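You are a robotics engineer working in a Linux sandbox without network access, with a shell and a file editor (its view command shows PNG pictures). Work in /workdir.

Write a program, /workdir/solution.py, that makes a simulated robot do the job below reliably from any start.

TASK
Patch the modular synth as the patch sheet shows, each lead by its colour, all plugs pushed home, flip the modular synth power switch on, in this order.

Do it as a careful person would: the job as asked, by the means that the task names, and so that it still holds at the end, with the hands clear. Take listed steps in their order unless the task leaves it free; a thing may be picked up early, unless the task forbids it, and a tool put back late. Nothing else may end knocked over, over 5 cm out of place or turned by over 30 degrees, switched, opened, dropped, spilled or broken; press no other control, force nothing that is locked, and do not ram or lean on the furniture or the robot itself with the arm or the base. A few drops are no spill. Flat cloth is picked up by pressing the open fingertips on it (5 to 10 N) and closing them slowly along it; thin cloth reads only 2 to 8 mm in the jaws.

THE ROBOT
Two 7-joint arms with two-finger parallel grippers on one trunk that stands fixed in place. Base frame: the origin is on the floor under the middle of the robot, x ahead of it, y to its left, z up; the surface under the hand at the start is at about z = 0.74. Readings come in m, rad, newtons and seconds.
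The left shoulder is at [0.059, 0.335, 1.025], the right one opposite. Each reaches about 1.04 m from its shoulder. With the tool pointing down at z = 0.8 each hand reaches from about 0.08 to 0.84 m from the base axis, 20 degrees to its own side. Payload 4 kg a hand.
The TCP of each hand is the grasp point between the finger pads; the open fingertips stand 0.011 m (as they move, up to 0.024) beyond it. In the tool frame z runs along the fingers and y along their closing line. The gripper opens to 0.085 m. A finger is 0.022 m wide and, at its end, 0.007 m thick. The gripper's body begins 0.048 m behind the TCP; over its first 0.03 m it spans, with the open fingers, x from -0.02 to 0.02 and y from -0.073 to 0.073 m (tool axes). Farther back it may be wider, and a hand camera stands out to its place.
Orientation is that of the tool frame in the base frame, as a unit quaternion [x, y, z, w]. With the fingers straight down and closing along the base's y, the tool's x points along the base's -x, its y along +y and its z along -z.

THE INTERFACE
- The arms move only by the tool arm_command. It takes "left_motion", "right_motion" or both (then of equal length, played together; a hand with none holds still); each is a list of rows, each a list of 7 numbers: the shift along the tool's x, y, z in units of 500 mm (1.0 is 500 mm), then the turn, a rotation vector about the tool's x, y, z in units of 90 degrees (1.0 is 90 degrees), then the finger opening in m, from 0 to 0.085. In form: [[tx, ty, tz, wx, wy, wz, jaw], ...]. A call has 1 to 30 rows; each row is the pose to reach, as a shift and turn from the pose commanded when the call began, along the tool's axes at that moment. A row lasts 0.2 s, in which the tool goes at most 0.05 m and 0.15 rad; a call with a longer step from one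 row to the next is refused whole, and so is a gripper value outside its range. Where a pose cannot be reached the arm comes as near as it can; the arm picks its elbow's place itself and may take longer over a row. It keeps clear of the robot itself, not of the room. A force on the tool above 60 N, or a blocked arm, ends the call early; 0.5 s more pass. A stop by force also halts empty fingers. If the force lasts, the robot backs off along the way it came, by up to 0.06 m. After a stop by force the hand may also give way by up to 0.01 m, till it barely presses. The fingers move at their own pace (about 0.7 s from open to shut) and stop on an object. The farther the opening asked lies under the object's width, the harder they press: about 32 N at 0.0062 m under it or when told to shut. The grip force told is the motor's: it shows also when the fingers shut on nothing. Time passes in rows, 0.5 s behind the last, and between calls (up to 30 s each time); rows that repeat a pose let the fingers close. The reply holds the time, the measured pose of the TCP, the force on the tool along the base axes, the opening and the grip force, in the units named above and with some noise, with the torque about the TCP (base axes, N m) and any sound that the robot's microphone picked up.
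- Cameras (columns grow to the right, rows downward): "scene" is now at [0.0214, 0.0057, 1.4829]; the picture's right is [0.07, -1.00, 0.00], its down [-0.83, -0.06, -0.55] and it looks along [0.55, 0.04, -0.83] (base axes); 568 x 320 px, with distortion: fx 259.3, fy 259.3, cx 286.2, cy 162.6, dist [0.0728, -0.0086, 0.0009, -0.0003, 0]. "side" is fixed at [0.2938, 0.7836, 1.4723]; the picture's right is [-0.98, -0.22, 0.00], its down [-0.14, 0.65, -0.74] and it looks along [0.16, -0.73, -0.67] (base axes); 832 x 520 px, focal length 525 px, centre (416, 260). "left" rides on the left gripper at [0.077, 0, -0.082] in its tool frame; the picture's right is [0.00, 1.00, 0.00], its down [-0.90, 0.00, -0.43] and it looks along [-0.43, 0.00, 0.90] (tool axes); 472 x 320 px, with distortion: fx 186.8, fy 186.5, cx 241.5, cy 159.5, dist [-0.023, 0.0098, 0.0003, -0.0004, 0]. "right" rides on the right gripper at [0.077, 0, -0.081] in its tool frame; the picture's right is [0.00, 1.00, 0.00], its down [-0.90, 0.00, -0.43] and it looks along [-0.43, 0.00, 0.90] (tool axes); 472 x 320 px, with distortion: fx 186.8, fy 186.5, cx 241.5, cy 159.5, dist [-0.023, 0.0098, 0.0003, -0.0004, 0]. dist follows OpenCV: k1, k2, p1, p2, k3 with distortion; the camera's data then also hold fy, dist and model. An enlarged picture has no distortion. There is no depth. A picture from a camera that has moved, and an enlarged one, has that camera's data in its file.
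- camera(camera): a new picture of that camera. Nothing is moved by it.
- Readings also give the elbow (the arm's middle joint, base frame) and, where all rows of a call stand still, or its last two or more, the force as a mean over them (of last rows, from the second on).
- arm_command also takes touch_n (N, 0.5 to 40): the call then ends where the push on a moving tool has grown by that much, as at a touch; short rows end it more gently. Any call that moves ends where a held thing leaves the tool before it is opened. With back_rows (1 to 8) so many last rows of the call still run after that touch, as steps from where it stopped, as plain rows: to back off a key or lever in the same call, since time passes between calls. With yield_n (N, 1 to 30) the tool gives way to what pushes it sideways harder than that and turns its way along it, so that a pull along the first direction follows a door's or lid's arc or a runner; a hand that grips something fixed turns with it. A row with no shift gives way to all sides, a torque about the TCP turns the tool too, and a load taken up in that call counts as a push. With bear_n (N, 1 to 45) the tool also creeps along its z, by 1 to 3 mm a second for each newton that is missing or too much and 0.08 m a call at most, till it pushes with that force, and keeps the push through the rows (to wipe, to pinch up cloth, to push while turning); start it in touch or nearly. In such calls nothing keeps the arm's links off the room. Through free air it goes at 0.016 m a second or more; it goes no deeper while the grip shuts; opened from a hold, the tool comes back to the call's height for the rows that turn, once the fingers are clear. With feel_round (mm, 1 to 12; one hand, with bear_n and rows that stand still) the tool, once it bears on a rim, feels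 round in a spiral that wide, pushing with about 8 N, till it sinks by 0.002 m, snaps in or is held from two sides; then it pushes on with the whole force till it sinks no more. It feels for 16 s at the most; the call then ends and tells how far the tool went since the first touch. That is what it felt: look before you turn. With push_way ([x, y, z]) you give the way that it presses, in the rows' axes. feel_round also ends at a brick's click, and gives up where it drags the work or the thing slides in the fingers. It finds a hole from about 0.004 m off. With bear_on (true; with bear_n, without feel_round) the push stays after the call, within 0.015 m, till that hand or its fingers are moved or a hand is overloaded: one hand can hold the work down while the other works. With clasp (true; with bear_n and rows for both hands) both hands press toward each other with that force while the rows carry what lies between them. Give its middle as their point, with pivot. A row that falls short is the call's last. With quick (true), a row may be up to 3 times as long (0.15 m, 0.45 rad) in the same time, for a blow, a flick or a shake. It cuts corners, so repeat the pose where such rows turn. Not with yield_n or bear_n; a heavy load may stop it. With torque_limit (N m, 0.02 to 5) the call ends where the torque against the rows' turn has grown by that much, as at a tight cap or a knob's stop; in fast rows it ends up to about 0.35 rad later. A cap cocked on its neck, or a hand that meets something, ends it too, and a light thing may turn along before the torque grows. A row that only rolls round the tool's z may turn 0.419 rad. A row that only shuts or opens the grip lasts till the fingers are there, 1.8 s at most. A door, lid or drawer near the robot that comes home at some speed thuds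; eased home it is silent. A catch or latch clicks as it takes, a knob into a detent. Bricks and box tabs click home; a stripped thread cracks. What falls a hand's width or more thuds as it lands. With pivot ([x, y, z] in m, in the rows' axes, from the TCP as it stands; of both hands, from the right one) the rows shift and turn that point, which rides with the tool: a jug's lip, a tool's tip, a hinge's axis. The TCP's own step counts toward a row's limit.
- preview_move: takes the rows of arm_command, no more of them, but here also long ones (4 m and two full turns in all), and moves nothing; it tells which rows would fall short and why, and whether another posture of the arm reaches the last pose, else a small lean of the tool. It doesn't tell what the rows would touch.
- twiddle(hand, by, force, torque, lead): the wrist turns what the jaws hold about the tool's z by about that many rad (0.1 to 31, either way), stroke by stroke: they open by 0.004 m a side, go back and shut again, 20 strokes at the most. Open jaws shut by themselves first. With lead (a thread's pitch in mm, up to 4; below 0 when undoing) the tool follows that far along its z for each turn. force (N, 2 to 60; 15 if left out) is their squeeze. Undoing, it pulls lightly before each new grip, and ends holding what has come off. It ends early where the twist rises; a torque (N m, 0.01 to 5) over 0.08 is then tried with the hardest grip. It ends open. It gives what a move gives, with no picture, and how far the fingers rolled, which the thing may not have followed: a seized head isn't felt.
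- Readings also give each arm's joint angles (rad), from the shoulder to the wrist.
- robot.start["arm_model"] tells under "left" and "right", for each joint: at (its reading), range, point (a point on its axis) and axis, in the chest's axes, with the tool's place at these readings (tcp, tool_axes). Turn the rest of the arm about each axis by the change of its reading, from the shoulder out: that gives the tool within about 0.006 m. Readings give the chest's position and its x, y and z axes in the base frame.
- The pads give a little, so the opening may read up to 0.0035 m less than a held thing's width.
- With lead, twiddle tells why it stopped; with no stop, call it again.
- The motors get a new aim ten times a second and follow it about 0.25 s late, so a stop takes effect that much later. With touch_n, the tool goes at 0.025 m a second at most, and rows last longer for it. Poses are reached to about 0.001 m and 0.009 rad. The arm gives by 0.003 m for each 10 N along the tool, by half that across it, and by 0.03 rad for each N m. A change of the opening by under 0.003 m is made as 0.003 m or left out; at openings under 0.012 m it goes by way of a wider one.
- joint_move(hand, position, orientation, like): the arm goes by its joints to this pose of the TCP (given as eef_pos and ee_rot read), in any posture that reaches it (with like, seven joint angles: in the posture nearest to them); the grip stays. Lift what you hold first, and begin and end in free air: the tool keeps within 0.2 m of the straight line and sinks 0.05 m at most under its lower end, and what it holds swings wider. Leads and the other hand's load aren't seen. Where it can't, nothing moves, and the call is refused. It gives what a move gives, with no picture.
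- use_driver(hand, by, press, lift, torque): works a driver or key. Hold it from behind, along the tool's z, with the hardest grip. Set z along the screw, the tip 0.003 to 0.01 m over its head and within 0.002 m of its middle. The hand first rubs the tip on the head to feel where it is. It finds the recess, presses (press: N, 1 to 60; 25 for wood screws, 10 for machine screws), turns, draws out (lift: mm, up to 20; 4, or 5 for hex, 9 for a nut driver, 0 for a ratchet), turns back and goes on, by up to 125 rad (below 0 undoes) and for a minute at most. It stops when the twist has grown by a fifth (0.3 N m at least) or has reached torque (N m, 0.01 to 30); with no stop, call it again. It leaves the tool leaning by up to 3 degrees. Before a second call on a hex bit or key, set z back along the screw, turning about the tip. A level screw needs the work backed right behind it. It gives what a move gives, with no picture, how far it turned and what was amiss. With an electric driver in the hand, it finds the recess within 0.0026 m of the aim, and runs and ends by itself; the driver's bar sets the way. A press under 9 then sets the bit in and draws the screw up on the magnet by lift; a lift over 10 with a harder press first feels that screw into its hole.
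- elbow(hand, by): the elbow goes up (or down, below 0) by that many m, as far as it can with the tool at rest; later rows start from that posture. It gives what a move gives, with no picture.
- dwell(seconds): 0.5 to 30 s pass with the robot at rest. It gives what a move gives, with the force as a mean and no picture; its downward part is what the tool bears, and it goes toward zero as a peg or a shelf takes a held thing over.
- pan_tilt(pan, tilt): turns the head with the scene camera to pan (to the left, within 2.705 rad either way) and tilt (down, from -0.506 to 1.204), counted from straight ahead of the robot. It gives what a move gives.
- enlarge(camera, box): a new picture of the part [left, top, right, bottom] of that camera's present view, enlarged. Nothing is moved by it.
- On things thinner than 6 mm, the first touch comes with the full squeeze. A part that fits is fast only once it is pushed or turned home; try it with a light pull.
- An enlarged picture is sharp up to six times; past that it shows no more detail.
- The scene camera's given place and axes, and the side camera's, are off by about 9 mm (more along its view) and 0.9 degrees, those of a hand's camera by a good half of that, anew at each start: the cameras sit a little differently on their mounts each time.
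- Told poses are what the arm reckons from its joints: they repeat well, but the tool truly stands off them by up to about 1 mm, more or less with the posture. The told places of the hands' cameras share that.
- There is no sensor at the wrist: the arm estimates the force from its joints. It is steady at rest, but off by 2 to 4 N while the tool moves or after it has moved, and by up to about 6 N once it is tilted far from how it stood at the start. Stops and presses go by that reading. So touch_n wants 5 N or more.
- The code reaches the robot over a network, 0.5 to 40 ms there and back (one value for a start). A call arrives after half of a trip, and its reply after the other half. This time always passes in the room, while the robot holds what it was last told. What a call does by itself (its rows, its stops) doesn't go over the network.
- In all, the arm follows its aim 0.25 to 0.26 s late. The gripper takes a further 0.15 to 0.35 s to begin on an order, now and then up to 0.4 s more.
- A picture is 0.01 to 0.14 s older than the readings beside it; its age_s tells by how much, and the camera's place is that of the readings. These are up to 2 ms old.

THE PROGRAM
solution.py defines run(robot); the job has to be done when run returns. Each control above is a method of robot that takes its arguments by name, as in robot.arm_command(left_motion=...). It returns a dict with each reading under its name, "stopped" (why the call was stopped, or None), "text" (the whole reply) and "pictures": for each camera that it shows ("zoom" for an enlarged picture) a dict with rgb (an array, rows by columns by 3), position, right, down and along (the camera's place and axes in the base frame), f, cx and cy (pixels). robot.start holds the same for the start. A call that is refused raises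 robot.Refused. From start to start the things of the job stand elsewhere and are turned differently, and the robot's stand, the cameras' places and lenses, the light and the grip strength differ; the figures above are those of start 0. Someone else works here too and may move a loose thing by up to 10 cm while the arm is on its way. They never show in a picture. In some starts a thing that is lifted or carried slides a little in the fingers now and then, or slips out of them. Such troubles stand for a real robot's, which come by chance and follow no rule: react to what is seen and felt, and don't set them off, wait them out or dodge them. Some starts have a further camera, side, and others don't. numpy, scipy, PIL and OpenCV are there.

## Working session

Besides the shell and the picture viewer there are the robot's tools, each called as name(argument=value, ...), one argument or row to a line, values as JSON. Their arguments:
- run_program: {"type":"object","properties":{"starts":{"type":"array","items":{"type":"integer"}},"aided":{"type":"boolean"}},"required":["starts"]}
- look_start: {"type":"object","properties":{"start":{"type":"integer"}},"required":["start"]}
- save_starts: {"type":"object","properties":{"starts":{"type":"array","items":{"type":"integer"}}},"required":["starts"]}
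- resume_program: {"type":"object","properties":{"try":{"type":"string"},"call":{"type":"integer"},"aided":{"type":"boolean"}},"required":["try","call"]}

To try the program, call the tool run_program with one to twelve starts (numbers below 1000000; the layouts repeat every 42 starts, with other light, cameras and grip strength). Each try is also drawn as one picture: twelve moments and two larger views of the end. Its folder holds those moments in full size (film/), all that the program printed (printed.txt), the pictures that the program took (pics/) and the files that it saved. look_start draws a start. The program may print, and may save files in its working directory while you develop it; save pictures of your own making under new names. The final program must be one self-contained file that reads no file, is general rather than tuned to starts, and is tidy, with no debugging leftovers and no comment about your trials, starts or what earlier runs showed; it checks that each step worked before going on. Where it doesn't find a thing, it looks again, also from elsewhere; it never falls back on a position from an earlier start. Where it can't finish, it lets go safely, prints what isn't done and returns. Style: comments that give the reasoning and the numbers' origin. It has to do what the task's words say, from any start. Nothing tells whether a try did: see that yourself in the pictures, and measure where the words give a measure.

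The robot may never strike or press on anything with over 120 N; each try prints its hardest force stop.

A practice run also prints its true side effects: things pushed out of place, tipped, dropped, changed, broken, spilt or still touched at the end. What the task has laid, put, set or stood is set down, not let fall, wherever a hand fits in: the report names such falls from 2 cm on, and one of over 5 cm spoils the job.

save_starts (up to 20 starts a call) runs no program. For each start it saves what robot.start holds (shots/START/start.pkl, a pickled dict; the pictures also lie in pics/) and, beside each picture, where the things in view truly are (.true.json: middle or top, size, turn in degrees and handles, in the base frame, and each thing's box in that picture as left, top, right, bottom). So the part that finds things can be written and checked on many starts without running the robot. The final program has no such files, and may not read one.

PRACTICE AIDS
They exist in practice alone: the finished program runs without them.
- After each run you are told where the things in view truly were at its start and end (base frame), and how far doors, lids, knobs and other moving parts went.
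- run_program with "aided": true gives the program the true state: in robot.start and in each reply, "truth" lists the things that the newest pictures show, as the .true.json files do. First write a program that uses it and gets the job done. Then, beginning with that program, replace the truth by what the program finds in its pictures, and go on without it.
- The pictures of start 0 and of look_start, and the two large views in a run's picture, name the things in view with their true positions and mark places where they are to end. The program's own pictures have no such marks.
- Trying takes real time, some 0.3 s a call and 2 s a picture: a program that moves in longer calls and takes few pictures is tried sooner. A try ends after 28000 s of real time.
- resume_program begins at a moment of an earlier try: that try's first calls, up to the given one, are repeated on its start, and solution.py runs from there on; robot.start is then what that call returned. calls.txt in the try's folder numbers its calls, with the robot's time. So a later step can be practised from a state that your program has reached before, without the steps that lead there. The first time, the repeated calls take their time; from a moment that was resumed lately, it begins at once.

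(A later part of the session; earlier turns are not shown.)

```bash
cd /workdir; cat src/40_hand.py src/90_job.py
```

```text
# ---------------------------------------------------------------- one hand

class Hand:
    """Moves one arm. Long moves go by joints, in postures planned here; short ones go straight."""

    def __init__(self, job, name):
        self.job, self.name, self.side = job, name, 1 if name == "left" else -1
        start = job.reading
        self.chain = Chain(start["arm_model"][name], np.array(start["chest position"]), np.array(start["chest axes"]))
        self.aim = self.pose
        self.jaw = min(self.gap, JAW_WIDE)
        self.other = None
        self.held = None        # the plug between the fingers, in tool axes

    def read(self, what):
        return self.job.reading[f"{self.name}_{what}"]

    @property
    def pose(self):
        return Pose(np.array(self.read("eef_pos")), Rotation.from_quat(self.read("ee_rot")).as_matrix())

    @property
    def q(self):
        return np.array(self.read("joint angles"))

    @property
    def gap(self):
        return self.read("finger_gap")

    @property
    def force(self):
        return np.array(self.read("ft_force"))

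    def outline(self):
        middles, radii = arm_outline(self.chain, self.q[None], self.gap)
        return middles[0], radii

    def room_round(self, q, loops=False, alone=False, skip=None):
        """Least room round the arm in each posture; the other arm counts as 12 mm stouter than it is."""
        middles, radii = arm_outline(self.chain, q, max(self.gap, JAW_NARROW))
        room = self.job.room.clearance(middles, radii, loops, skip)
        return room if alone else np.minimum(room, apart(middles, radii, *self.other.outline()) - 0.012)

    # -- straight moves

    def rows(self, pose, step, jaw):
        shift, turn = self.aim.R.T @ (pose.p - self.aim.p), turn_of(self.aim.R.T @ pose.R)
        n = min(26, int(max(norm(shift) / step, norm(turn) / 0.12)) + 1)
        return [[*(shift * k / n / 0.5).tolist(), *(turn * k / n / (np.pi / 2)).tolist(), float(jaw)] for k in range(1, n + 1)]

    def slide(self, pose, step=0.03, jaw=None, rest=0, **options):
        """Straight to the pose, then so many rows at rest. Tells whether it got there unstopped."""
        self.jaw = self.jaw if jaw is None else jaw
        rows = self.rows(pose, step, self.jaw)
        reply = self.job.call("arm_command", **{f"{self.name}_motion": rows + rows[-1:] * rest}, **options)
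        short = bool(reply["stopped"]) or "out of reach" in reply["text"]
        self.aim = self.pose if short or "bear_n" in options else pose
        if self.jaw == 0:
            self.check_hold()
        return not short

    def nudge(self, by, **options):
        return self.slide(shifted(self.aim, by), **options)

    def correct(self, goal):
        """From the measured pose to the goal: what the arm stands off its aim stays the same over a short way."""
        return self.slide(Pose(goal.p + self.aim.p - self.pose.p, goal.R @ self.pose.R.T @ self.aim.R), step=0.01, touch_n=20)

    def grip(self, jaw):
        self.slide(self.aim, jaw=jaw, rest=2)

    def drive(self, way, travel, force, sound):
        """Push or pull along way till the sound is heard, within that travel and force; then take the load off.
        Under load the arm gives by some 0.7 mm and 1.2 mrad a newton, enough to cock a pin in its jack,
        so each step of 3 mm also sets the measured pose back on its line. Tells whether the sound came."""
        start, unloaded, before = self.pose, self.force, self.job.heard[sound]
        for _ in range(25):
            off = start.p - self.pose.p
            self.slide(Pose(self.aim.p + off + (0.003 - off @ way) * way, start.R @ self.pose.R.T @ self.aim.R), 0.0015, rest=2)
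            log("push", (self.pose.p - start.p) @ way * 1e3, self.force, self.job.heard[sound] - before)
            if self.job.heard[sound] > before or (self.pose.p - start.p) @ way > travel or (unloaded - self.force) @ way > force:
                break
        self.slide(self.pose)
        return self.job.heard[sound] > before

    # -- moves by joints

    def swing(self, q):
        """To the posture q, all joints together; in pieces, since the robot refuses wide swings."""
        begin = self.q
        pieces = int(abs(q - begin).max() / 1.3) + 1
        for k in range(1, pieces + 1):
            self.joint_step(begin + (q - begin) * k / pieces)

    def joint_step(self, q, halvings=2):
        p, rot = (a[0] for a in self.chain.forward(q[None])[:2])
        try:
            reply = self.job.call("joint_move", hand=self.name, position=p.tolist(),
                                  orientation=Rotation.from_matrix(rot).as_quat().tolist(), like=q.tolist())
        except Trouble:
            if not halvings:
                raise
            self.joint_step((self.q + q) / 2, halvings - 1)
            return self.joint_step(q, halvings - 1)
        self.aim = self.pose if reply["stopped"] else Pose(p, rot)
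        if reply["stopped"] and norm(self.pose.p - p) > 0.01:
            raise Trouble(f"the {self.name} arm was stopped ({reply['stopped']})")

    def way_to(self, goal):
        """Postures that lead the empty hand to the posture goal, over the things on the table; None if there are none."""
        begin, table = self.q, self.job.room.table

        def spare(q):
            """Room to spare: to solid things, to the leads' loops, and to the bench, which holds things that
            are not modelled, so that the arm had better stay high and near the work."""
            middles = arm_outline(self.chain, q, self.gap)[0]
            bench = np.minimum(middles[..., 2] - table - 0.17, np.minimum(0.9 - abs(middles[..., 1]), middles[..., 0] + 0.25))
            return np.c_[self.room_round(q) - 0.02, self.room_round(q, loops=True) - 0.01, bench.min(1)]

        ends = np.array([begin, goal])
        places, short = self.chain.forward(ends)[0], np.minimum(spare(ends), 0) - 0.004

        def clear(a, b):
            # Where an end of the way is short of room, so may be the postures near it.
            q = np.linspace(a, b, int(abs(b - a).max() / 0.06) + 2)
            away = norm(self.chain.forward(q)[0][:, None] - places)[..., None]
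            return (spare(q) > np.minimum((short + [0.08, 0.2, 0.2] * away).min(1), 0)).all()

        if clear(begin, goal):
            return [goal]
        # Else grow ways from both ends through ever wider scattered postures, till one posture joins both.
        trees = [[begin]], [[goal]]
        for spread in np.linspace(0.1, 1.0, 500):
            via = begin + self.job.random.random() * (goal - begin) + self.job.random.normal(0, spread, 7)
            if self.chain.margin(via) < JOINT_MARGIN or not clear(via, via):
                continue
            links = []
            for tree in trees:
                nearest = [tree[0]] + sorted(tree[1:], key=lambda way: norm(way[-1] - via))[:2]
                links.append(next((way for way in nearest if clear(way[-1], via)), None))
                tree += [links[-1] + [via]] if links[-1] else []
            if all(links):
                return links[0][1:] + [via] + links[1][::-1]
        return None

    def plan(self, poses, from_here=False, alone_from=99, skip=None):
        """Postures for a run of poses, begun in the present posture or else in any: (cost, postures) or None.
        From the pose numbered alone_from on, the other arm is taken to have made way."""
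        steps, marks = steps_through([self.pose] * from_here + poses)
        shared = marks[alone_from] if alone_from < len(marks) else len(steps)

        def free(q, k):
            return self.room_round(q, alone=k >= shared, skip=skip) > 0.002

        if from_here:
            return thread(self.chain, steps, free, self.q[None])
        first = self.chain.postures(steps[0])
        if not len(first):
            return None
        first = first[free(first, 0)]
        return thread(self.chain, steps, free, first, 0.25 * abs(first - self.q).max(-1) + strain(self.chain, first))

    def best_plan(self, options, enough=3, **how):
        """Of options (cost, poses, ...), cheapest first, the best of the first few that can be done,
        as (cost, postures, option); None if none can."""
        plans = []
        for option in self.job.ranked(options)[:60]:
            planned = self.plan(option[1], **how)
            if planned:
                plans.append((option[0] + planned[0], planned[1], option))
            if len(plans) == enough:
                break
        return min(plans, key=lambda plan: plan[0], default=None)

    def fly(self, posture, other_idle=False):
        """Empty-handed to the posture. An idle other hand is sent further aside if need be."""
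        way = self.way_to(posture)
        if not way and other_idle:
            self.job.park(self.other, 0.46)
            way = self.way_to(posture)
        if not way:
            raise Trouble(f"the {self.name} hand has no clear way")
        for q in way:
            self.swing(q)

    def fly_to(self, poses):
        """Empty-handed to the first of these poses that can be reached."""
        planned = self.best_plan([(k, [pose]) for k, pose in enumerate(poses)], enough=1)
        if not planned:
            raise Trouble(f"the {self.name} hand cannot get there")
        self.fly(planned[1][0])

    def trace(self, postures):
        """Along planned postures (the first is the present one), leaving out those that lie on the way anyhow."""
        p, rot = self.chain.forward(postures)[:2]

        def direct(i, j):
            way_p, way_rot = self.chain.forward(np.linspace(postures[i], postures[j], j - i + 1))[:2]
            return (abs(postures[j] - postures[i]).max() < 1.0 and norm(way_p - p[i:j + 1]).max() < 0.012
                    and (way_rot * rot[i:j + 1]).sum((1, 2)).min() > 2.98)

        i = 0
        while i < len(postures) - 1:
            i = max([i + 1] + [j for j in range(i + 2, len(postures)) if direct(i, j)])
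            self.joint_step(postures[i])
            self.check_hold()
            self.other.check_hold()

    def check_hold(self):
        if self.held is not None and self.gap < EMPTY:
            self.held = None
            raise Trouble(f"the plug slipped from the {self.name} hand")


# ---------------------------------------------------------------- the job

def patching_order(patch):
    """Leads whose jacks lie behind those of others come first, as the hands come from the front."""
    left, order = dict(patch), []

    def shuts_in(colour):
        behind = sum(c == column and r < row for column, row in left[colour] for jacks in left.values() for c, r in jacks)
        return behind, sum(row for _, row in left[colour])

    while left:
        order.append(min(left, key=shuts_in))
        del left[order[-1]]
    return order


class Job:
    def __init__(self, robot):
        self.robot, self.reading, self.room = robot, robot.start, Room()
        self.hands = {name: Hand(self, name) for name in ("left", "right")}
        left, right = self.hands.values()
        left.other, right.other = right, left
        self.survey = Survey(self)
        self.random = np.random.default_rng(0)
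        self.patch = {}
        self.troubles = 0       # with the present lead
        self.last_trouble = None
        self.heard = Counter()
        self.pulled = 0         # pops that are accounted for
        self.home = set()       # jacks whose plugs are right in
        self.caught = set()     # leads that could not be got out from under the sheet's stand
        self.powered = False

    def call(self, control, **arguments):
        try:
            reply = getattr(self.robot, control)(**arguments)
        except self.robot.Refused as refusal:
            raise Trouble(f"{control} was refused ({refusal})")
        self.reading = {**self.reading, **reply}
        sounds = reply["text"].partition("heard")[2].split("\n")[0]
        self.heard.update(sound for sound in ("snap", "pop", "click") if sound in sounds)
        LOG[0] = self.reading["time_s"]  #DEV
        if sounds: log("HEARD", sounds)  #DEV
        if reply["stopped"] and "touch" not in str(arguments) and "feel" not in str(arguments): log("STOPPED", reply["stopped"])  #DEV
        return reply

    def attempt(self, step, *arguments):
        try:
            step(*arguments)
            return True
        except Trouble as trouble:
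            log("TROUBLE", trouble)
            self.last_trouble = trouble
            return False

    def ranked(self, options):
        """Options (cost, ...), cheapest first. After troubles the costs are shaken up, so as to try other ways."""
        return sorted(((cost + self.random.uniform(0, max(0, self.troubles - 1)), *rest) for cost, *rest in options),
                      key=lambda option: option[0])

    def park(self, hand, aside=0.33):
        """Beside the synth and out of the head camera's way, turned as it will be to catch a plug."""
        x, y = (0.42, 0.0) if self.room.panel is None else self.room.panel.place([0.04, -0.08, 0])[:2]
        place = np.array([np.clip(x, 0.36, 0.45), 0.6 * y + aside * hand.side, 1.12])
        if norm(hand.pose.p - place) > 0.03:
            hand.fly_to([Pose(place, attitude(-hand.side * np.radians(degrees), np.radians(20))) for degrees in (80, 55, 20)])

    def withdraw(self, hand):
        """Up and back, out from between the leads."""
        rise = self.room.table + 0.27 - hand.pose.p[2]
        if rise > 0.01:
            planned = hand.best_plan([(k, [shifted(hand.pose, share * rise * (UP - back * hand.pose.R[:, 2] * [1, 1, 0]))])
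                                      for k, (share, back) in enumerate(itertools.product((1, 0.6), (0.4, 0, 1, -0.4)))], 1, from_here=True)
            if planned:
                hand.trace(planned[1])
            else:
                hand.nudge(0.05 * UP)

    def collect_hands(self):
        """After a trouble: empty hands open and come away, and the synth is looked for anew."""
        for hand in self.hands.values():
            if hand.gap < EMPTY:
                hand.held = None
        for hand in self.hands.values():
            if hand.held is None:
                hand.grip(max(hand.jaw, JAW_NARROW))
                if hand.pose.p[2] < self.room.table + 0.3:
                    hand.nudge(-0.04 * hand.aim.R[:, 2])
                    self.withdraw(hand)
        if self.patch:
            self.survey.follow_synth()

    def clear_hands(self):
        for hand in self.hands.values():
            hand.grip(JAW_NARROW)
            self.withdraw(hand)
            self.park(hand)

    def prepare(self):
        self.clear_hands()
        self.survey.find_synth()
        self.survey.calibrate()
        self.patch = self.survey.read_patch()

    def free_leads(self):
        """Best before any lead is plugged, as the arms reach low across the synth for this."""
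        self.clear_hands()
        self.survey.follow_sheet()
        snag = Snag(self)
        try:
            snag.free()
        finally:
            self.caught.update(snag.colours)

    def inspect(self):
        """A plug that is pulled from its spring pops. Where that was heard and not meant, or a plug is seen to stand
        well proud, those that are not seen to be home are struck off, to be pressed in or plugged anew."""
        self.clear_hands()
        self.survey.follow_synth()
        popped, self.pulled = self.heard["pop"] > self.pulled, self.heard["pop"]
        for column in (0, 3):
            views = self.eyes.zooms(lattice(self.room.panel.jack((column + 1, 1)) + 0.02 * UP, (0.05, 0.08, 0.03), 0.01))
            for jack in [jack for jack in self.home if column <= jack[0] < column + 3]:
                heights = Sight(self, self.room.plugged[jack]).standing(views, jack)
                # One view's height may be 3 mm off.
                if (not heights or np.median(heights) > 0.0025) if popped else (len(heights) > 1 and min(heights) > 0.004):
                    log("STRUCK", jack, heights)
                    self.home.remove(jack)

    def switch_on(self):
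        """Press the rocker's far end, marked ON, with the edge of the shut fingertips. It stands 13 mm over the panel
        and clicks down to 7 mm; no switch takes over 40 N."""
        hand, panel = self.hands["right"], self.room.panel
        spot, options = panel.place([ROCKER[0], ROCKER[1] + 0.01, 0.03]), []
        for degrees, tilt in itertools.product((90, 70, 110, 50, 30, 0), (20, 30, 10)):
            axes = attitude(panel.yaw + np.radians(degrees), np.radians(tilt))
            pose = Pose(spot - axes @ [PAD - 0.001, 0, fingertip(0)], axes)
            options.append((abs(degrees - 90) / 20 + abs(tilt - 20) / 20, [shifted(pose, 0.15 * UP - 0.03 * axes[:, 2] * [1, 1, 0]), pose]))
        planned = hand.best_plan(options)
        if not planned:
            raise Trouble("the power switch cannot be reached")
        hand.fly(planned[1][0])
        hand.grip(0)
        hand.trace(planned[1])
        hand.nudge(-0.013 * UP, touch_n=6)
        hand.drive(-UP, hand.pose.p[2] - planned[2][1][1].p[2] + 0.026, 45, "click")
        hand.slide(planned[2][1][1])
        self.withdraw(hand)
        self.park(hand)
        if not self.survey.lamp_lit():
            raise Trouble("the power lamp is not lit")
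        self.powered = True

    def unpatched(self):
        return [colour for colour in patching_order(self.patch)[:N_LEADS] if not self.home.issuperset(self.patch[colour])]

    def work(self):
        if not restore(self):  #DEV
          if not any(self.attempt(self.prepare) for _ in range(3)):
            return
          checkpoint(self, "prepared")  #DEV
          self.attempt(self.free_leads)
          if not N_LEADS: return  #DEV
        for _ in range(3):
            for colour in self.unpatched():
                log("=====", colour)
                Lead(self, colour, self.patch[colour]).patch()
                if self.heard["pop"] > self.pulled:
                    break       # mend that before more leads shut it in
            self.attempt(self.inspect)
            if not self.unpatched():
                break
        # The power comes last, so it stays off while the patch is not whole.
        for self.troubles in range(4):
            if self.unpatched() or self.attempt(self.switch_on):
                break
            self.attempt(self.collect_hands)


def run(robot):
    robot = Counted(robot)  #DEV
    job = Job(robot)
    job.work()
    job.attempt(job.clear_hands)
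    if not job.powered:
        leads = ", ".join(job.unpatched() if job.patch else ["all"]) or "none"
        print(f"Not done: the power is not seen to be on; leads still to be patched: {leads}. Last trouble: {job.last_trouble}.")
    job.eyes.look("scene")  #DEV
    job.eyes.zooms(job.room.panel.place(lattice(np.array([0.04, 0, 0.03]), (0.2, 0.1, 0.06), 0.02)))  #DEV
    log("END", job.powered, job.heard)  #DEV
```

```bash
cd /workdir; cat src/80_lead.py
```

```text
# ---------------------------------------------------------------- one lead

HOVER = PIN + 0.016     # height of a plug's foot over the jack before it is lined up; its grip may be 12 mm out
LOOP = 0.165            # how high a plugged lead may arch over the panel: its plug and nearly half its cable
HANG = LOOP + 0.227     # of a held plug that points straight down, so that the other one dangles above those loops
PICK_GRIPS = ((40, False), (65, False), (90, False), (90, True), (65, True))    # degrees to the plug, flipped
Hold = namedtuple("Hold", "hand plug grip ahead skew jaw")


class Lead:
    """Brings one lead into its two jacks. One hand lifts it by a plug, the other catches the plug that then
    dangles, and each plugs its end in: a plug let go over the panel would land where no hand can take it."""

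    def __init__(self, job, colour, jacks):
        self.job, self.eyes, self.room, self.colour = job, job.eyes, job.room, colour
        self.jacks = dict(zip(job.hands.values(), sorted(jacks)))   # the left hand serves the left jack
        self.sight = Sight(job, colour)
        self.mounts = self.eyes.mounts

    def heading(self, hand, degrees):
        """A level direction, so many degrees from straight onto the panel, coming from the hand's own side."""
        return level(self.room.panel.yaw - hand.side * np.radians(degrees))

    def jack(self, hand):
        return self.room.panel.jack(self.jacks[hand])

    def close_on(self, hand, grip, least=0.0095):
        """The body is 11 mm across its flats and 12 mm across its corners; more means another lead's cable too."""
        hand.grip(0)
        log("gap", hand.gap, hand.read("finger_force"))
        if not least < hand.gap < 0.0135:
            raise Trouble("the fingers missed the plug")
        hand.held = grip

    # -- taking it up

    def hang_poses(self, hand, grip, degrees, start, farthest=0.6):
        """Up from start till the lead hangs free, then across to over its jacks, as far as the arms reach at that
        height. The plug leans by 10 degrees or more, so the cable leaves it towards the other hand and hangs there;
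        the more it leans, the less cable its arch takes up, some 45 mm a radian."""
        ahead, lean = self.heading(hand, degrees), 0.8 * (np.arccos(grip.axis[2]) - GRIP_ANGLE) + np.radians(10)
        over = np.mean([self.jack(each) for each in self.jacks], 0) - 0.06 * ahead
        poses = []
        for (x, y, _), limit in ((start, farthest), (over, 0.53)):
            foot = np.array([np.clip(x, 0.36, limit), np.clip(y, -0.45, 0.45), self.room.panel.origin[2] + HANG + 0.045 * lean])
            plug = Plug(foot, -np.cos(lean) * UP - np.sin(lean) * ahead)
            poses.append(pose_for(plug, grip, np.cos(lean) * ahead - np.sin(lean) * UP))
        return poses

    def hangs(self, hand, grip, start, and_insert):
        """Options (cost, poses) to hold the lead up; with and_insert they go on to the jack."""
        onward = self.insertions(hand, grip)[:2] if and_insert else [(0, [])]
        return [(cost + abs(degrees - 55) / 30 + 8 * (0.67 - farthest), self.hang_poses(hand, grip, degrees, start, farthest) + poses)
                for degrees in (55, 75, 35, 15) for farthest in (0.67, 0.6, 0.53) if farthest == 0.67 or farthest < start[0]
                for cost, poses, *_ in onward]

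    def holds(self, hand, plug, awkward, grips=PICK_GRIPS, bare=0.008):
        """Options (cost, poses, Hold) to get the fingers round a loose plug. Next to the case only the steeper grips fit.
        Awkward holds stand askew, which reaches further, or come at a raised plug from the side."""
        raised = plug.at(-BODY / 2)[2] > self.room.table + 0.009
        down = frame(plug.axis, -UP)[:, 0]
        ways = [(0, down, 0)]
        if awkward:
            ways += [(2 + 5 * abs(skew), down, skew) for skew in (-0.55, -0.3, 0.3, 0.55)]
            ways += [(abs(roll), turns(plug.axis, roll) @ down, 0) for roll in np.radians(np.r_[-150:0:30, 30:181:30]) if raised]
            ways += [(6, turns(plug.axis, roll) @ down, 0) for roll in (-0.3, 0.3) if not raised]
        options = []
        for (degrees, flipped), (cost, ahead, skew) in itertools.product(grips, ways):
            grip, jaw = grip_of(np.radians(degrees), PLUG_RADIUS - 0.001, flipped, bare), JAW_NARROW + 0.022 * abs(skew)
            pose = pose_for(plug, grip, ahead, skew)
            room = hand_room(self.room, [shifted(pose, 0.005 * raised * UP)], jaw)[0]       # fingertips may touch the panel
            come = [shifted(pose, -0.09 * ahead), shifted(pose, 0.005 * raised * UP)]
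            if room > 0.002 and pose.R[2, 2] < -0.3 and hand.plan(come, alone_from=0):
                cost += flipped + 100 * max(0, 0.012 - room) + 4 * max(0, -hand.side * plug.foot[1])
                options.append((cost, come, Hold(hand, plug, grip, ahead, skew, jaw)))
        return options

    def pick_options(self, hand, plug, crowding, awkward):
        """The grip that also inserts is best; the others come at the price of a second catch."""
        return [(cost + 25 * crowding + more + 5 * (not and_insert), come + [shifted(come[1], 0.06 * UP)] + onward, hold)
                for cost, come, hold in self.holds(hand, plug, awkward)
                for and_insert in {bool(self.insertions(hand, hold.grip)), False}
                for more, onward in self.hangs(hand, hold.grip, plug.foot, and_insert)]

    def choose_pick(self):
        """(first posture, Hold). Awkward ways are looked into only where the plain ones come dear or have failed."""
        found = self.sight.find_loose()
        for awkward in (self.job.troubles > 1, True):
            plans = [hand.best_plan([option for crowding, plug in found for option in self.pick_options(hand, plug, crowding, awkward)],
                                    alone_from=0) for hand in self.jacks]
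            cost, postures, option = min(filter(None, plans), key=lambda plan: plan[0], default=(np.inf, None, None))
            if awkward or cost < 15:
                break
        if not option:
            raise Trouble("no hand can get at the lead")
        log("pick", option[2].hand.name, cost, *option[2][1:])
        return postures[0], option[2]

    def take(self, posture, hold, least=0.0095, lightly=False):
        """From the posture over the plug, down onto it by the hand's own camera till the fingertips touch, and just clear again;
        or lightly, 5 mm clear of the table, unless what they touched was higher than that."""
        hand, plug, grip, ahead, skew, jaw = hold
        hand.grip(jaw)
        hand.fly(posture, other_idle=True)
        for height in (0.03, 0.012):
            plug = self.sight.look_again(hand, plug)
            pose = pose_for(plug, grip, ahead, skew)
            hand.slide(shifted(pose, -height * ahead))
        for touch in (5, 8):        # the force reading of a moving arm may feign the lighter touch
            hand.slide(shifted(pose, 0.005 * ahead), touch_n=touch)
            if (pose.p - hand.pose.p) @ ahead < 0.001:
                break
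        log("touch", hand.pose.p - pose.p, bool(self.job.reading["stopped"]), hand.force)
        clear = np.clip((hand.pose.p - pose.p) @ ahead + 0.002, 0.0015, 0.005) if lightly else 0.0015
        # Closing, the fingertips move forward by about 1 mm; but of a hand that leans sideways, the lower one rises.
        hand.nudge((min(0.002, (jaw / 2 - PLUG_RADIUS) * abs(pose.R[2, 1])) - clear) * ahead)
        self.close_on(hand, grip, least)

    def pick(self):
        posture, hold = self.choose_pick()
        self.job.park(hold.hand.other)
        if self.colour in Snag(self.job).colours:
            self.job.free_leads()
            raise Trouble("the lead was caught under the sheet's stand")
        self.take(posture, hold)
        hold.hand.nudge(0.06 * UP, step=0.015)

    def hang(self, hand):
        start = hand.held.to_room(hand.pose).foot
        rise = [shifted(hand.pose, 0.1 * UP)] if abs(self.room.panel.local(start)[1]) < 0.1 and start[2] < self.room.table + 0.15 else []
        for and_insert in (True, False):
            planned = hand.best_plan([(cost, rise + poses) for cost, poses in self.hangs(hand, hand.held, start, and_insert)],
                                     2, from_here=True, alone_from=len(rise) + 3)
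            if planned:
                return hand.trace(planned[1][:steps_through([hand.pose] + planned[2][1])[1][len(rise) + 2] + 1])
        raise Trouble("the lead cannot be held up")

    def catch(self, hand):
        holder = hand.other
        self.job.call("dwell", seconds=3.5)     # the swing dies in about 5 s
        self.sight.check_grip(holder)
        near = holder.held.to_room(holder.pose).at(-BODY) + 0.055 * unit(holder.pose.R[:, 2] * [1, 1, 0]) - 0.26 * UP
        plug = self.sight.dangling(["scene", holder.name, hand.name], near, (0.075, 0.075, 0.06))
        if not plug:
            raise Trouble("the dangling plug is not to be seen")
        log("dangles", plug.at(-BODY / 2) - near)
        # Lower down the fingers would pinch a plugged lead's loop along with the plug, and pull that lead out.
        lift = (LOOP - self.room.panel.local(plug.foot)[2]) * UP
        if lift[2] > 0.008 and self.room.plugged and holder.plan([shifted(holder.pose, lift)], from_here=True):
            holder.nudge(lift, step=0.005)
            plug = Plug(plug.foot + lift, plug.axis)
        # If the holder's own grip is no good for the jack, this hand will have to hold the lead up in its turn.
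        onward = self.insertions(hand, FREE_GRIP)[:4] if self.can_insert(holder) else self.hangs(hand, FREE_GRIP, plug.foot, True)
        options = []
        for degrees, (cost, poses, *_) in itertools.product((75, 55, 95, 30), onward + [(10, [])]):
            ahead = self.heading(hand, degrees)
            pose = pose_for(plug, FREE_GRIP, ahead)
            options.append((cost + abs(degrees - 75) / 30, [shifted(pose, -0.07 * pose.R[:, 2]), pose, *poses], ahead))
        planned = hand.best_plan(options, alone_from=2)
        if not planned:
            raise Trouble("the dangling plug cannot be reached")
        ahead = planned[2][2]
        log("catch", hand.name, planned[0], ahead)
        self.room.dangling = plug.at(PIN)
        try:
            hand.fly(planned[1][0])
        finally:
            self.room.dangling = None
        hand.grip(0.036)
        pose = pose_for(self.sight.settled(["scene", hand.name], plug), FREE_GRIP, ahead)
        hand.slide(shifted(pose, -0.04 * pose.R[:, 2]))
        hand.slide(pose, step=0.015)
        self.close_on(hand, FREE_GRIP)

    def let_dangle(self, hand):
        """The hands trade heights, and this one lets its plug go where it will hang, to catch it anew."""
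        holder = hand.other
        start = holder.held.to_room(holder.pose).foot
        for and_insert in (True, False):
            for _, poses in self.job.ranked(self.hangs(holder, holder.held, start, and_insert))[:8]:
                if not holder.plan(poses, from_here=True, alone_from=0):
                    continue
                rise = holder.plan(poses[:2], from_here=True, alone_from=0)[1]
                for aside, drop in ((0.1, 0.17), (0.14, 0.13), (0.16, 0.08)):
                    low = poses[1].p - aside * self.heading(hand, 90) + 0.03 * self.heading(hand, 0) - drop * UP
                    step_back = shifted(hand.pose, -0.06 * self.heading(hand, 90))
                    sink = hand.plan([step_back, Pose(low, hand.pose.R)], from_here=True, alone_from=0)
                    if sink and self.move_in_turns((holder, hand), (rise, sink[1])):
                        log("let dangle", hand.name, aside)
                        return self.let_go(hand, 0.05)
        raise Trouble("the hands cannot trade heights")

    def move_in_turns(self, hands, courses):
        turns = in_turns(hands, courses)
        for hand, postures in turns or []:
            hand.trace(postures)
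        return bool(turns)

    def let_go(self, hand, jaw=JAW_NARROW):
        hand.held = None
        hand.grip(jaw)
        hand.nudge(-0.07 * hand.aim.R[:, 2], step=0.02)

    # -- bringing it to the jacks

    def stances(self, hand, grip, height):
        """(cost, pose, heading) with a plug so held at that height over the hand's jack, the clearest first."""
        jack, stances = self.jacks[hand], []
        others = [self.room.panel.jack(other) for other in self.room.plugged if other != jack]
        for degrees in range(-30, 121, 15):
            ahead = self.heading(hand, degrees)
            pose = pose_for(Plug(self.jack(hand) + height * UP, -UP), grip, ahead)
            if hand_room(self.room, [pose], 2 * PLUG_RADIUS, jack)[0] < 0.002 or not len(hand.chain.postures(pose)):
                continue
            # A plugged lead stands up from its plug for some 90 mm before it bends over.
            middles, radii = hand_outline(pose.p[None], pose.R[None], JAW_NARROW)
            cables = [(post_distance(middles, other, 0.11, 0.003) - radii).min() for other in others]
            stances.append((abs(degrees - 60) / 45 + sum(60 * max(0, 0.025 - room) for room in cables), pose, ahead))
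        return sorted(stances, key=lambda stance: stance[0])

    def insertions(self, hand, grip):
        """Options (cost, poses, heading) to bring the held plug down over its jack, and in till it stands by itself."""
        if not 15 < np.degrees(np.arctan2(grip.axis[0], grip.axis[2])) < 55:
            return []
        return [(cost, [shifted(pose, 0.14 * UP - 0.02 * ahead), shifted(pose, (HOVER - 0.006) * UP), pose], ahead)
                for cost, pose, ahead in self.stances(hand, grip, 0.006)]

    def can_insert(self, hand):
        """Not if the plug has slid so far that the pads have only its pin or cable."""
        return hand.gap > 0.009 and bool(hand.best_plan(self.insertions(hand, hand.held), 1, from_here=True, alone_from=0))

    def watch_posts(self, hand, worker_ahead):
        """Options (cost, poses) for the hand to look across the other's work, low, from in front of the case."""
        panel = self.room.panel
        jack = self.jack(hand.other)
        target, u = jack + 0.02 * UP, panel.local(jack)[0]
        options = []
        for aside, v, w, degrees in itertools.product((0.1, 0.13, 0.16), (-0.105, -0.135), (0.09, 0.125), (90, 70)):
            ahead = self.heading(hand, degrees)
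            pose = Pose(panel.place([u - hand.side * aside, v, w]), attitude(np.arctan2(ahead[1], ahead[0]), GRIP_ANGLE))
            lens = self.eyes.lens(hand.name, pose)
            sight, lines = unit((target - lens.p) * [1, 1, 0]), np.linspace(lens.p, target + [[-0.02], [0], [0.02]] * UP, 40, axis=1)[:, 8:]
            behind_plugs = sum(post_distance(lines[1], panel.jack(other), 0.06, 0.007).min() < 0.004 for other in self.room.plugged)
            middles, radii = hand_outline(pose.p[None], pose.R[None], JAW_NARROW)
            behind_fingers = (apart(lines, np.zeros(32), middles[0], radii) < 0.005).sum()
            # Two lines of sight tell most at right angles; a little more to the plug's front, the worker's fingers hide less.
            cost = 3 * behind_plugs + 1.5 * behind_fingers + 4 * (sight @ worker_ahead + 0.35) ** 2 + 10 * norm(target - lens.p) + 10 * w
            if len(hand.chain.postures(pose)):
                options.append((cost, [shifted(pose, (0.19 - w) * UP), pose]))
        return options

    def bring_both(self):
        """One plug to over its jack, the other hand to where it can watch. Gives the first hand."""
        for hand in sorted(self.jacks, key=lambda hand: self.jacks[hand][1]):
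            for cost, poses, ahead in self.job.ranked(self.insertions(hand, hand.held))[:5]:
                if not hand.plan(poses, from_here=True, alone_from=0):
                    continue
                course = hand.plan(poses[:2], from_here=True, alone_from=0)[1]
                for _, post in self.job.ranked(self.watch_posts(hand.other, ahead))[:12]:
                    watch = hand.other.plan(post, from_here=True, alone_from=0)
                    if watch and self.move_in_turns((hand, hand.other), (course, watch[1])):
                        log("bring", hand.name, cost, ahead, self.room.panel.local(post[-1].p))
                        return hand
        raise Trouble("the hands cannot bring the lead to its jacks")

    def bring_second(self, hand):
        """The hand that is free again goes to watch; where there is no short way to its post, by way of its parking place."""
        _, _, (_, poses, ahead) = hand.best_plan(self.insertions(hand, hand.held), from_here=True, alone_from=0)
        course = hand.plan(poses[:2], from_here=True, alone_from=0)[1]
        watcher, outlines = hand.other, arm_outline(hand.chain, course, hand.gap)

        def makes_way(post):
            middles, radii = hand_outline(post.p[None], post.R[None], JAW_NARROW)
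            return apart(*outlines, middles[0], radii).min() > 0.012

        posts = [(cost, post[1:]) for cost, post in self.watch_posts(watcher, ahead) if makes_way(post[1])]
        watch = watcher.best_plan(posts, from_here=True)
        log("second", hand.name, ahead, watch and self.room.panel.local(watch[2][1][-1].p))
        if watch:
            watcher.trace(watch[1])
            if hand.room_round(course).min() > 0:
                return hand.trace(course)
        self.job.withdraw(watcher)
        self.job.park(watcher)
        hand.trace(course)
        watch = watcher.best_plan(self.watch_posts(watcher, ahead))
        log("roundabout", watch and self.room.panel.local(watch[2][1][-1].p))
        if watch and self.job.attempt(watcher.fly, watch[1][0]):
            watcher.trace(watch[1])

    # -- plugging it in

    def measure(self, hand):
        """Whether the hands' cameras show the held plug plainly, and that plug counted from its jack."""
        plain = self.sight.in_hand(hand, self.job.hands, self.mounts)
        plug = hand.held.to_room(hand.pose)
        return plain, Plug(plug.foot - self.jack(hand), plug.axis)

    def line_up(self, hand):
        """The pin upright and 5 mm over the jack. A jack takes a pin that is 1.8 mm off, and a last correction
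        of under 3 mm comes true to well within that. If other views of the plug have not helped, feel has to do."""
        for turn in range(4):
            plain, plug = self.measure(hand)
            log("align", plain, plug.at(PIN) * 1e3, plug.axis)
            if not (plain or turn or self.job.troubles > 2):
                raise Trouble("the held plug is not plain to see")
            if not hand.correct(pose_for(Plug(self.jack(hand) + (PIN + 0.005) * UP, -UP), hand.held, hand.pose.R[:, 2])):
                hand.nudge(0.015 * UP)
                raise Trouble("the hand is hindered over the jack")
            if norm(plug.at(PIN)[:2]) + BODY * norm(plug.axis[:2]) < 0.003:
                return

    def entered(self, hand):
        """The height of the plug's foot if its pin is 3 mm or more down the hole, not on the nut or tipped over; else None."""
        plug = self.measure(hand)[1]
        log("height", plug.foot * 1e3, plug.axis)
        return plug.foot[2] if plug.foot[2] < PIN - 0.003 and norm(plug.foot[:2]) < 0.004 and norm(plug.axis[:2]) < 0.14 else None

    def insert(self, hand):
        """The jack's spring is heard to snap behind the pin's tip when the plug is home."""
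        jack, snaps = self.jacks[hand], self.job.heard["snap"]
        self.mounts = self.job.survey.register()
        self.line_up(hand)
        hand.nudge(-0.011 * UP, touch_n=7)      # the first 6 mm of the jack take about 3 N
        height = self.entered(hand)
        if height is None:
            hand.slide(hand.aim, rest=4, bear_n=12, feel_round=5, push_way=(-UP @ hand.aim.R).tolist())
            log("felt", self.job.reading["stopped"])
            height = self.entered(hand)
        home = self.job.heard["snap"] > snaps
        if height is None and not home:
            hand.nudge(0.02 * UP)
            raise Trouble("the pin does not find the jack")
        self.room.plugged[jack] = self.colour
        # From about 21 N the plug slides in the pads, and the hand sinks further than it: keep that off the panel.
        spare = hand_room(self.room, [hand.pose], hand.gap, jack)[0] - 0.001
        if home or hand.drive(-UP, min(height + 0.004, spare), 26, "snap"):
            self.job.home.add(jack)
        self.let_go(hand)

    def reach_for(self, hand, grip, height):
        """The open fingers round the plug that stands in the hand's jack."""
        options = []
        for cost, pose, _ in self.stances(hand, grip, height):
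            back = shifted(pose, -0.07 * pose.R[:, 2])
            options.append((cost + 2 * norm(turn_of(hand.pose.R.T @ pose.R)), [shifted(back, 0.11 * UP), back, pose]))
        planned = hand.best_plan([(cost, poses[1:]) for cost, poses in options if norm(poses[1].p - hand.pose.p) < 0.08],
                                 1, from_here=True, skip=self.jacks[hand])
        hand.grip(JAW_NARROW)
        if planned:
            hand.slide(planned[2][1][0])
        else:
            self.job.withdraw(hand)
            planned = hand.best_plan(options, skip=self.jacks[hand])
            if not planned:
                raise Trouble("the plug in the jack cannot be reached")
            hand.fly(planned[1][0])
            hand.trace(planned[1][:steps_through(planned[2][1])[1][1] + 1])
        hand.slide(planned[2][1][-1], step=0.015)

    def height(self, hand):
        """Of the plug that stands in the hand's jack; None if it is not there."""
        views = self.eyes.zooms(Plug(self.jack(hand), -UP).surroundings(0.04))
        for view in views:
            view.remount(self.mounts[view.camera])
        heights = self.sight.standing(views, self.jacks[hand])
        return np.median(heights) if heights else None

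    def press_home(self, hand):
        """Where friction alone would not carry the push, the pads bear on the plug's shoulder. No plug takes over 45 N."""
        jack = self.jacks[hand]
        if hand.held is not None:
            self.let_go(hand)
        height = self.height(hand)
        if height is None:
            del self.room.plugged[jack]
            return
        self.reach_for(hand, SHOULDER_GRIP, max(height, 0) + 0.002)     # a measured height may be 2 mm short
        hand.grip(0)
        log("shoulder", hand.gap)
        snapped = hand.gap > EMPTY and hand.drive(-UP, max(height, 0) + 0.009, 48, "snap")
        self.let_go(hand)
        if not snapped:
            height = self.height(hand)
            if height is None or height > 0.002:
                raise Trouble("the plug does not go home")
        self.job.home.add(jack)

    def unplug(self, hand):
        """The other plug is lost or badly held: begin anew from this one, whose place is known."""
        jack = self.jacks[hand]
        self.reach_for(hand, FREE_GRIP, 0)
        self.close_on(hand, FREE_GRIP)
        if not hand.drive(UP, 0.012, 40, "pop"):
            self.let_go(hand)
            raise Trouble("the plug does not come out")
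        self.job.pulled += 1
        self.job.home.remove(jack)
        del self.room.plugged[jack]
        hand.nudge(0.03 * UP, step=0.01)

    def lay_down(self):
        """Giving up: a lead that is in the air is laid along the front of the synth, not let fall."""
        holding = sorted((hand for hand in self.jacks if hand.held is not None), key=lambda hand: hand.pose.p[2])
        for hand in holding:
            if hand is holding[-1] and not any(jack in self.room.plugged for jack in self.jacks.values()):
                self.job.park(hand.other)
                options = []
                for aside, degrees in itertools.product((0.25, 0.15, 0.32), (90, 60, 120, -90)):
                    foot = self.room.panel.place([0.05 - hand.side * aside, -0.14, 0.012 - PANEL_HEIGHT])
                    pose = pose_for(Plug(foot, -self.heading(hand, degrees)), hand.held, -UP)
                    options.append((len(options), [shifted(pose, 0.25 * UP), pose]))
                planned = hand.best_plan(options, 1, from_here=True)
                if planned:
                    hand.trace(planned[1])
            self.let_go(hand)
            self.job.withdraw(hand)

    # -- the whole

    def step(self):
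        holding = [hand for hand in self.jacks if hand.held is not None]
        to_go = [hand for hand, jack in self.jacks.items() if jack not in self.room.plugged]
        proud = [hand for hand, jack in self.jacks.items() if hand not in to_go and jack not in self.job.home]
        if proud:
            self.press_home(proud[0])
        elif len(to_go) == 1:
            hand = to_go[0]
            if hand.held is None or not self.can_insert(hand):
                return self.unplug(hand.other)
            self.bring_second(hand)
            checkpoint(self.job, "insert2")  #DEV
            self.insert(hand)
        elif not holding:
            self.pick()
        elif len(holding) == 1:
            self.hang(holding[0])
            checkpoint(self.job, "hung")  #DEV
            self.catch(holding[0].other)
        else:
            for hand in holding:
                self.sight.check_grip(hand)
                if not self.can_insert(hand):
                    return self.let_dangle(hand)
            self.job.survey.follow_synth()
            first = self.bring_both()
            checkpoint(self.job, "insert1")  #DEV
            self.insert(first)

    def patch(self):
        """Each step goes by what the hands hold and what is plugged, so after a trouble it just goes on from there."""
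        self.job.troubles = 0
        for _ in range(40):     # a lead takes four steps if all goes well
            if self.job.home.issuperset(self.jacks.values()) or self.job.troubles > TRIES or self.colour in self.job.caught:
                break
            checkpoint(self.job, self.colour)  #DEV
            if not self.job.attempt(self.step):
                self.job.troubles += 1
                self.job.attempt(self.job.collect_hands)
        self.job.attempt(self.lay_down)
        for hand in self.jacks:
            if hand.held is not None:
                self.job.attempt(self.let_go, hand)
            self.job.attempt(self.job.withdraw, hand)
```

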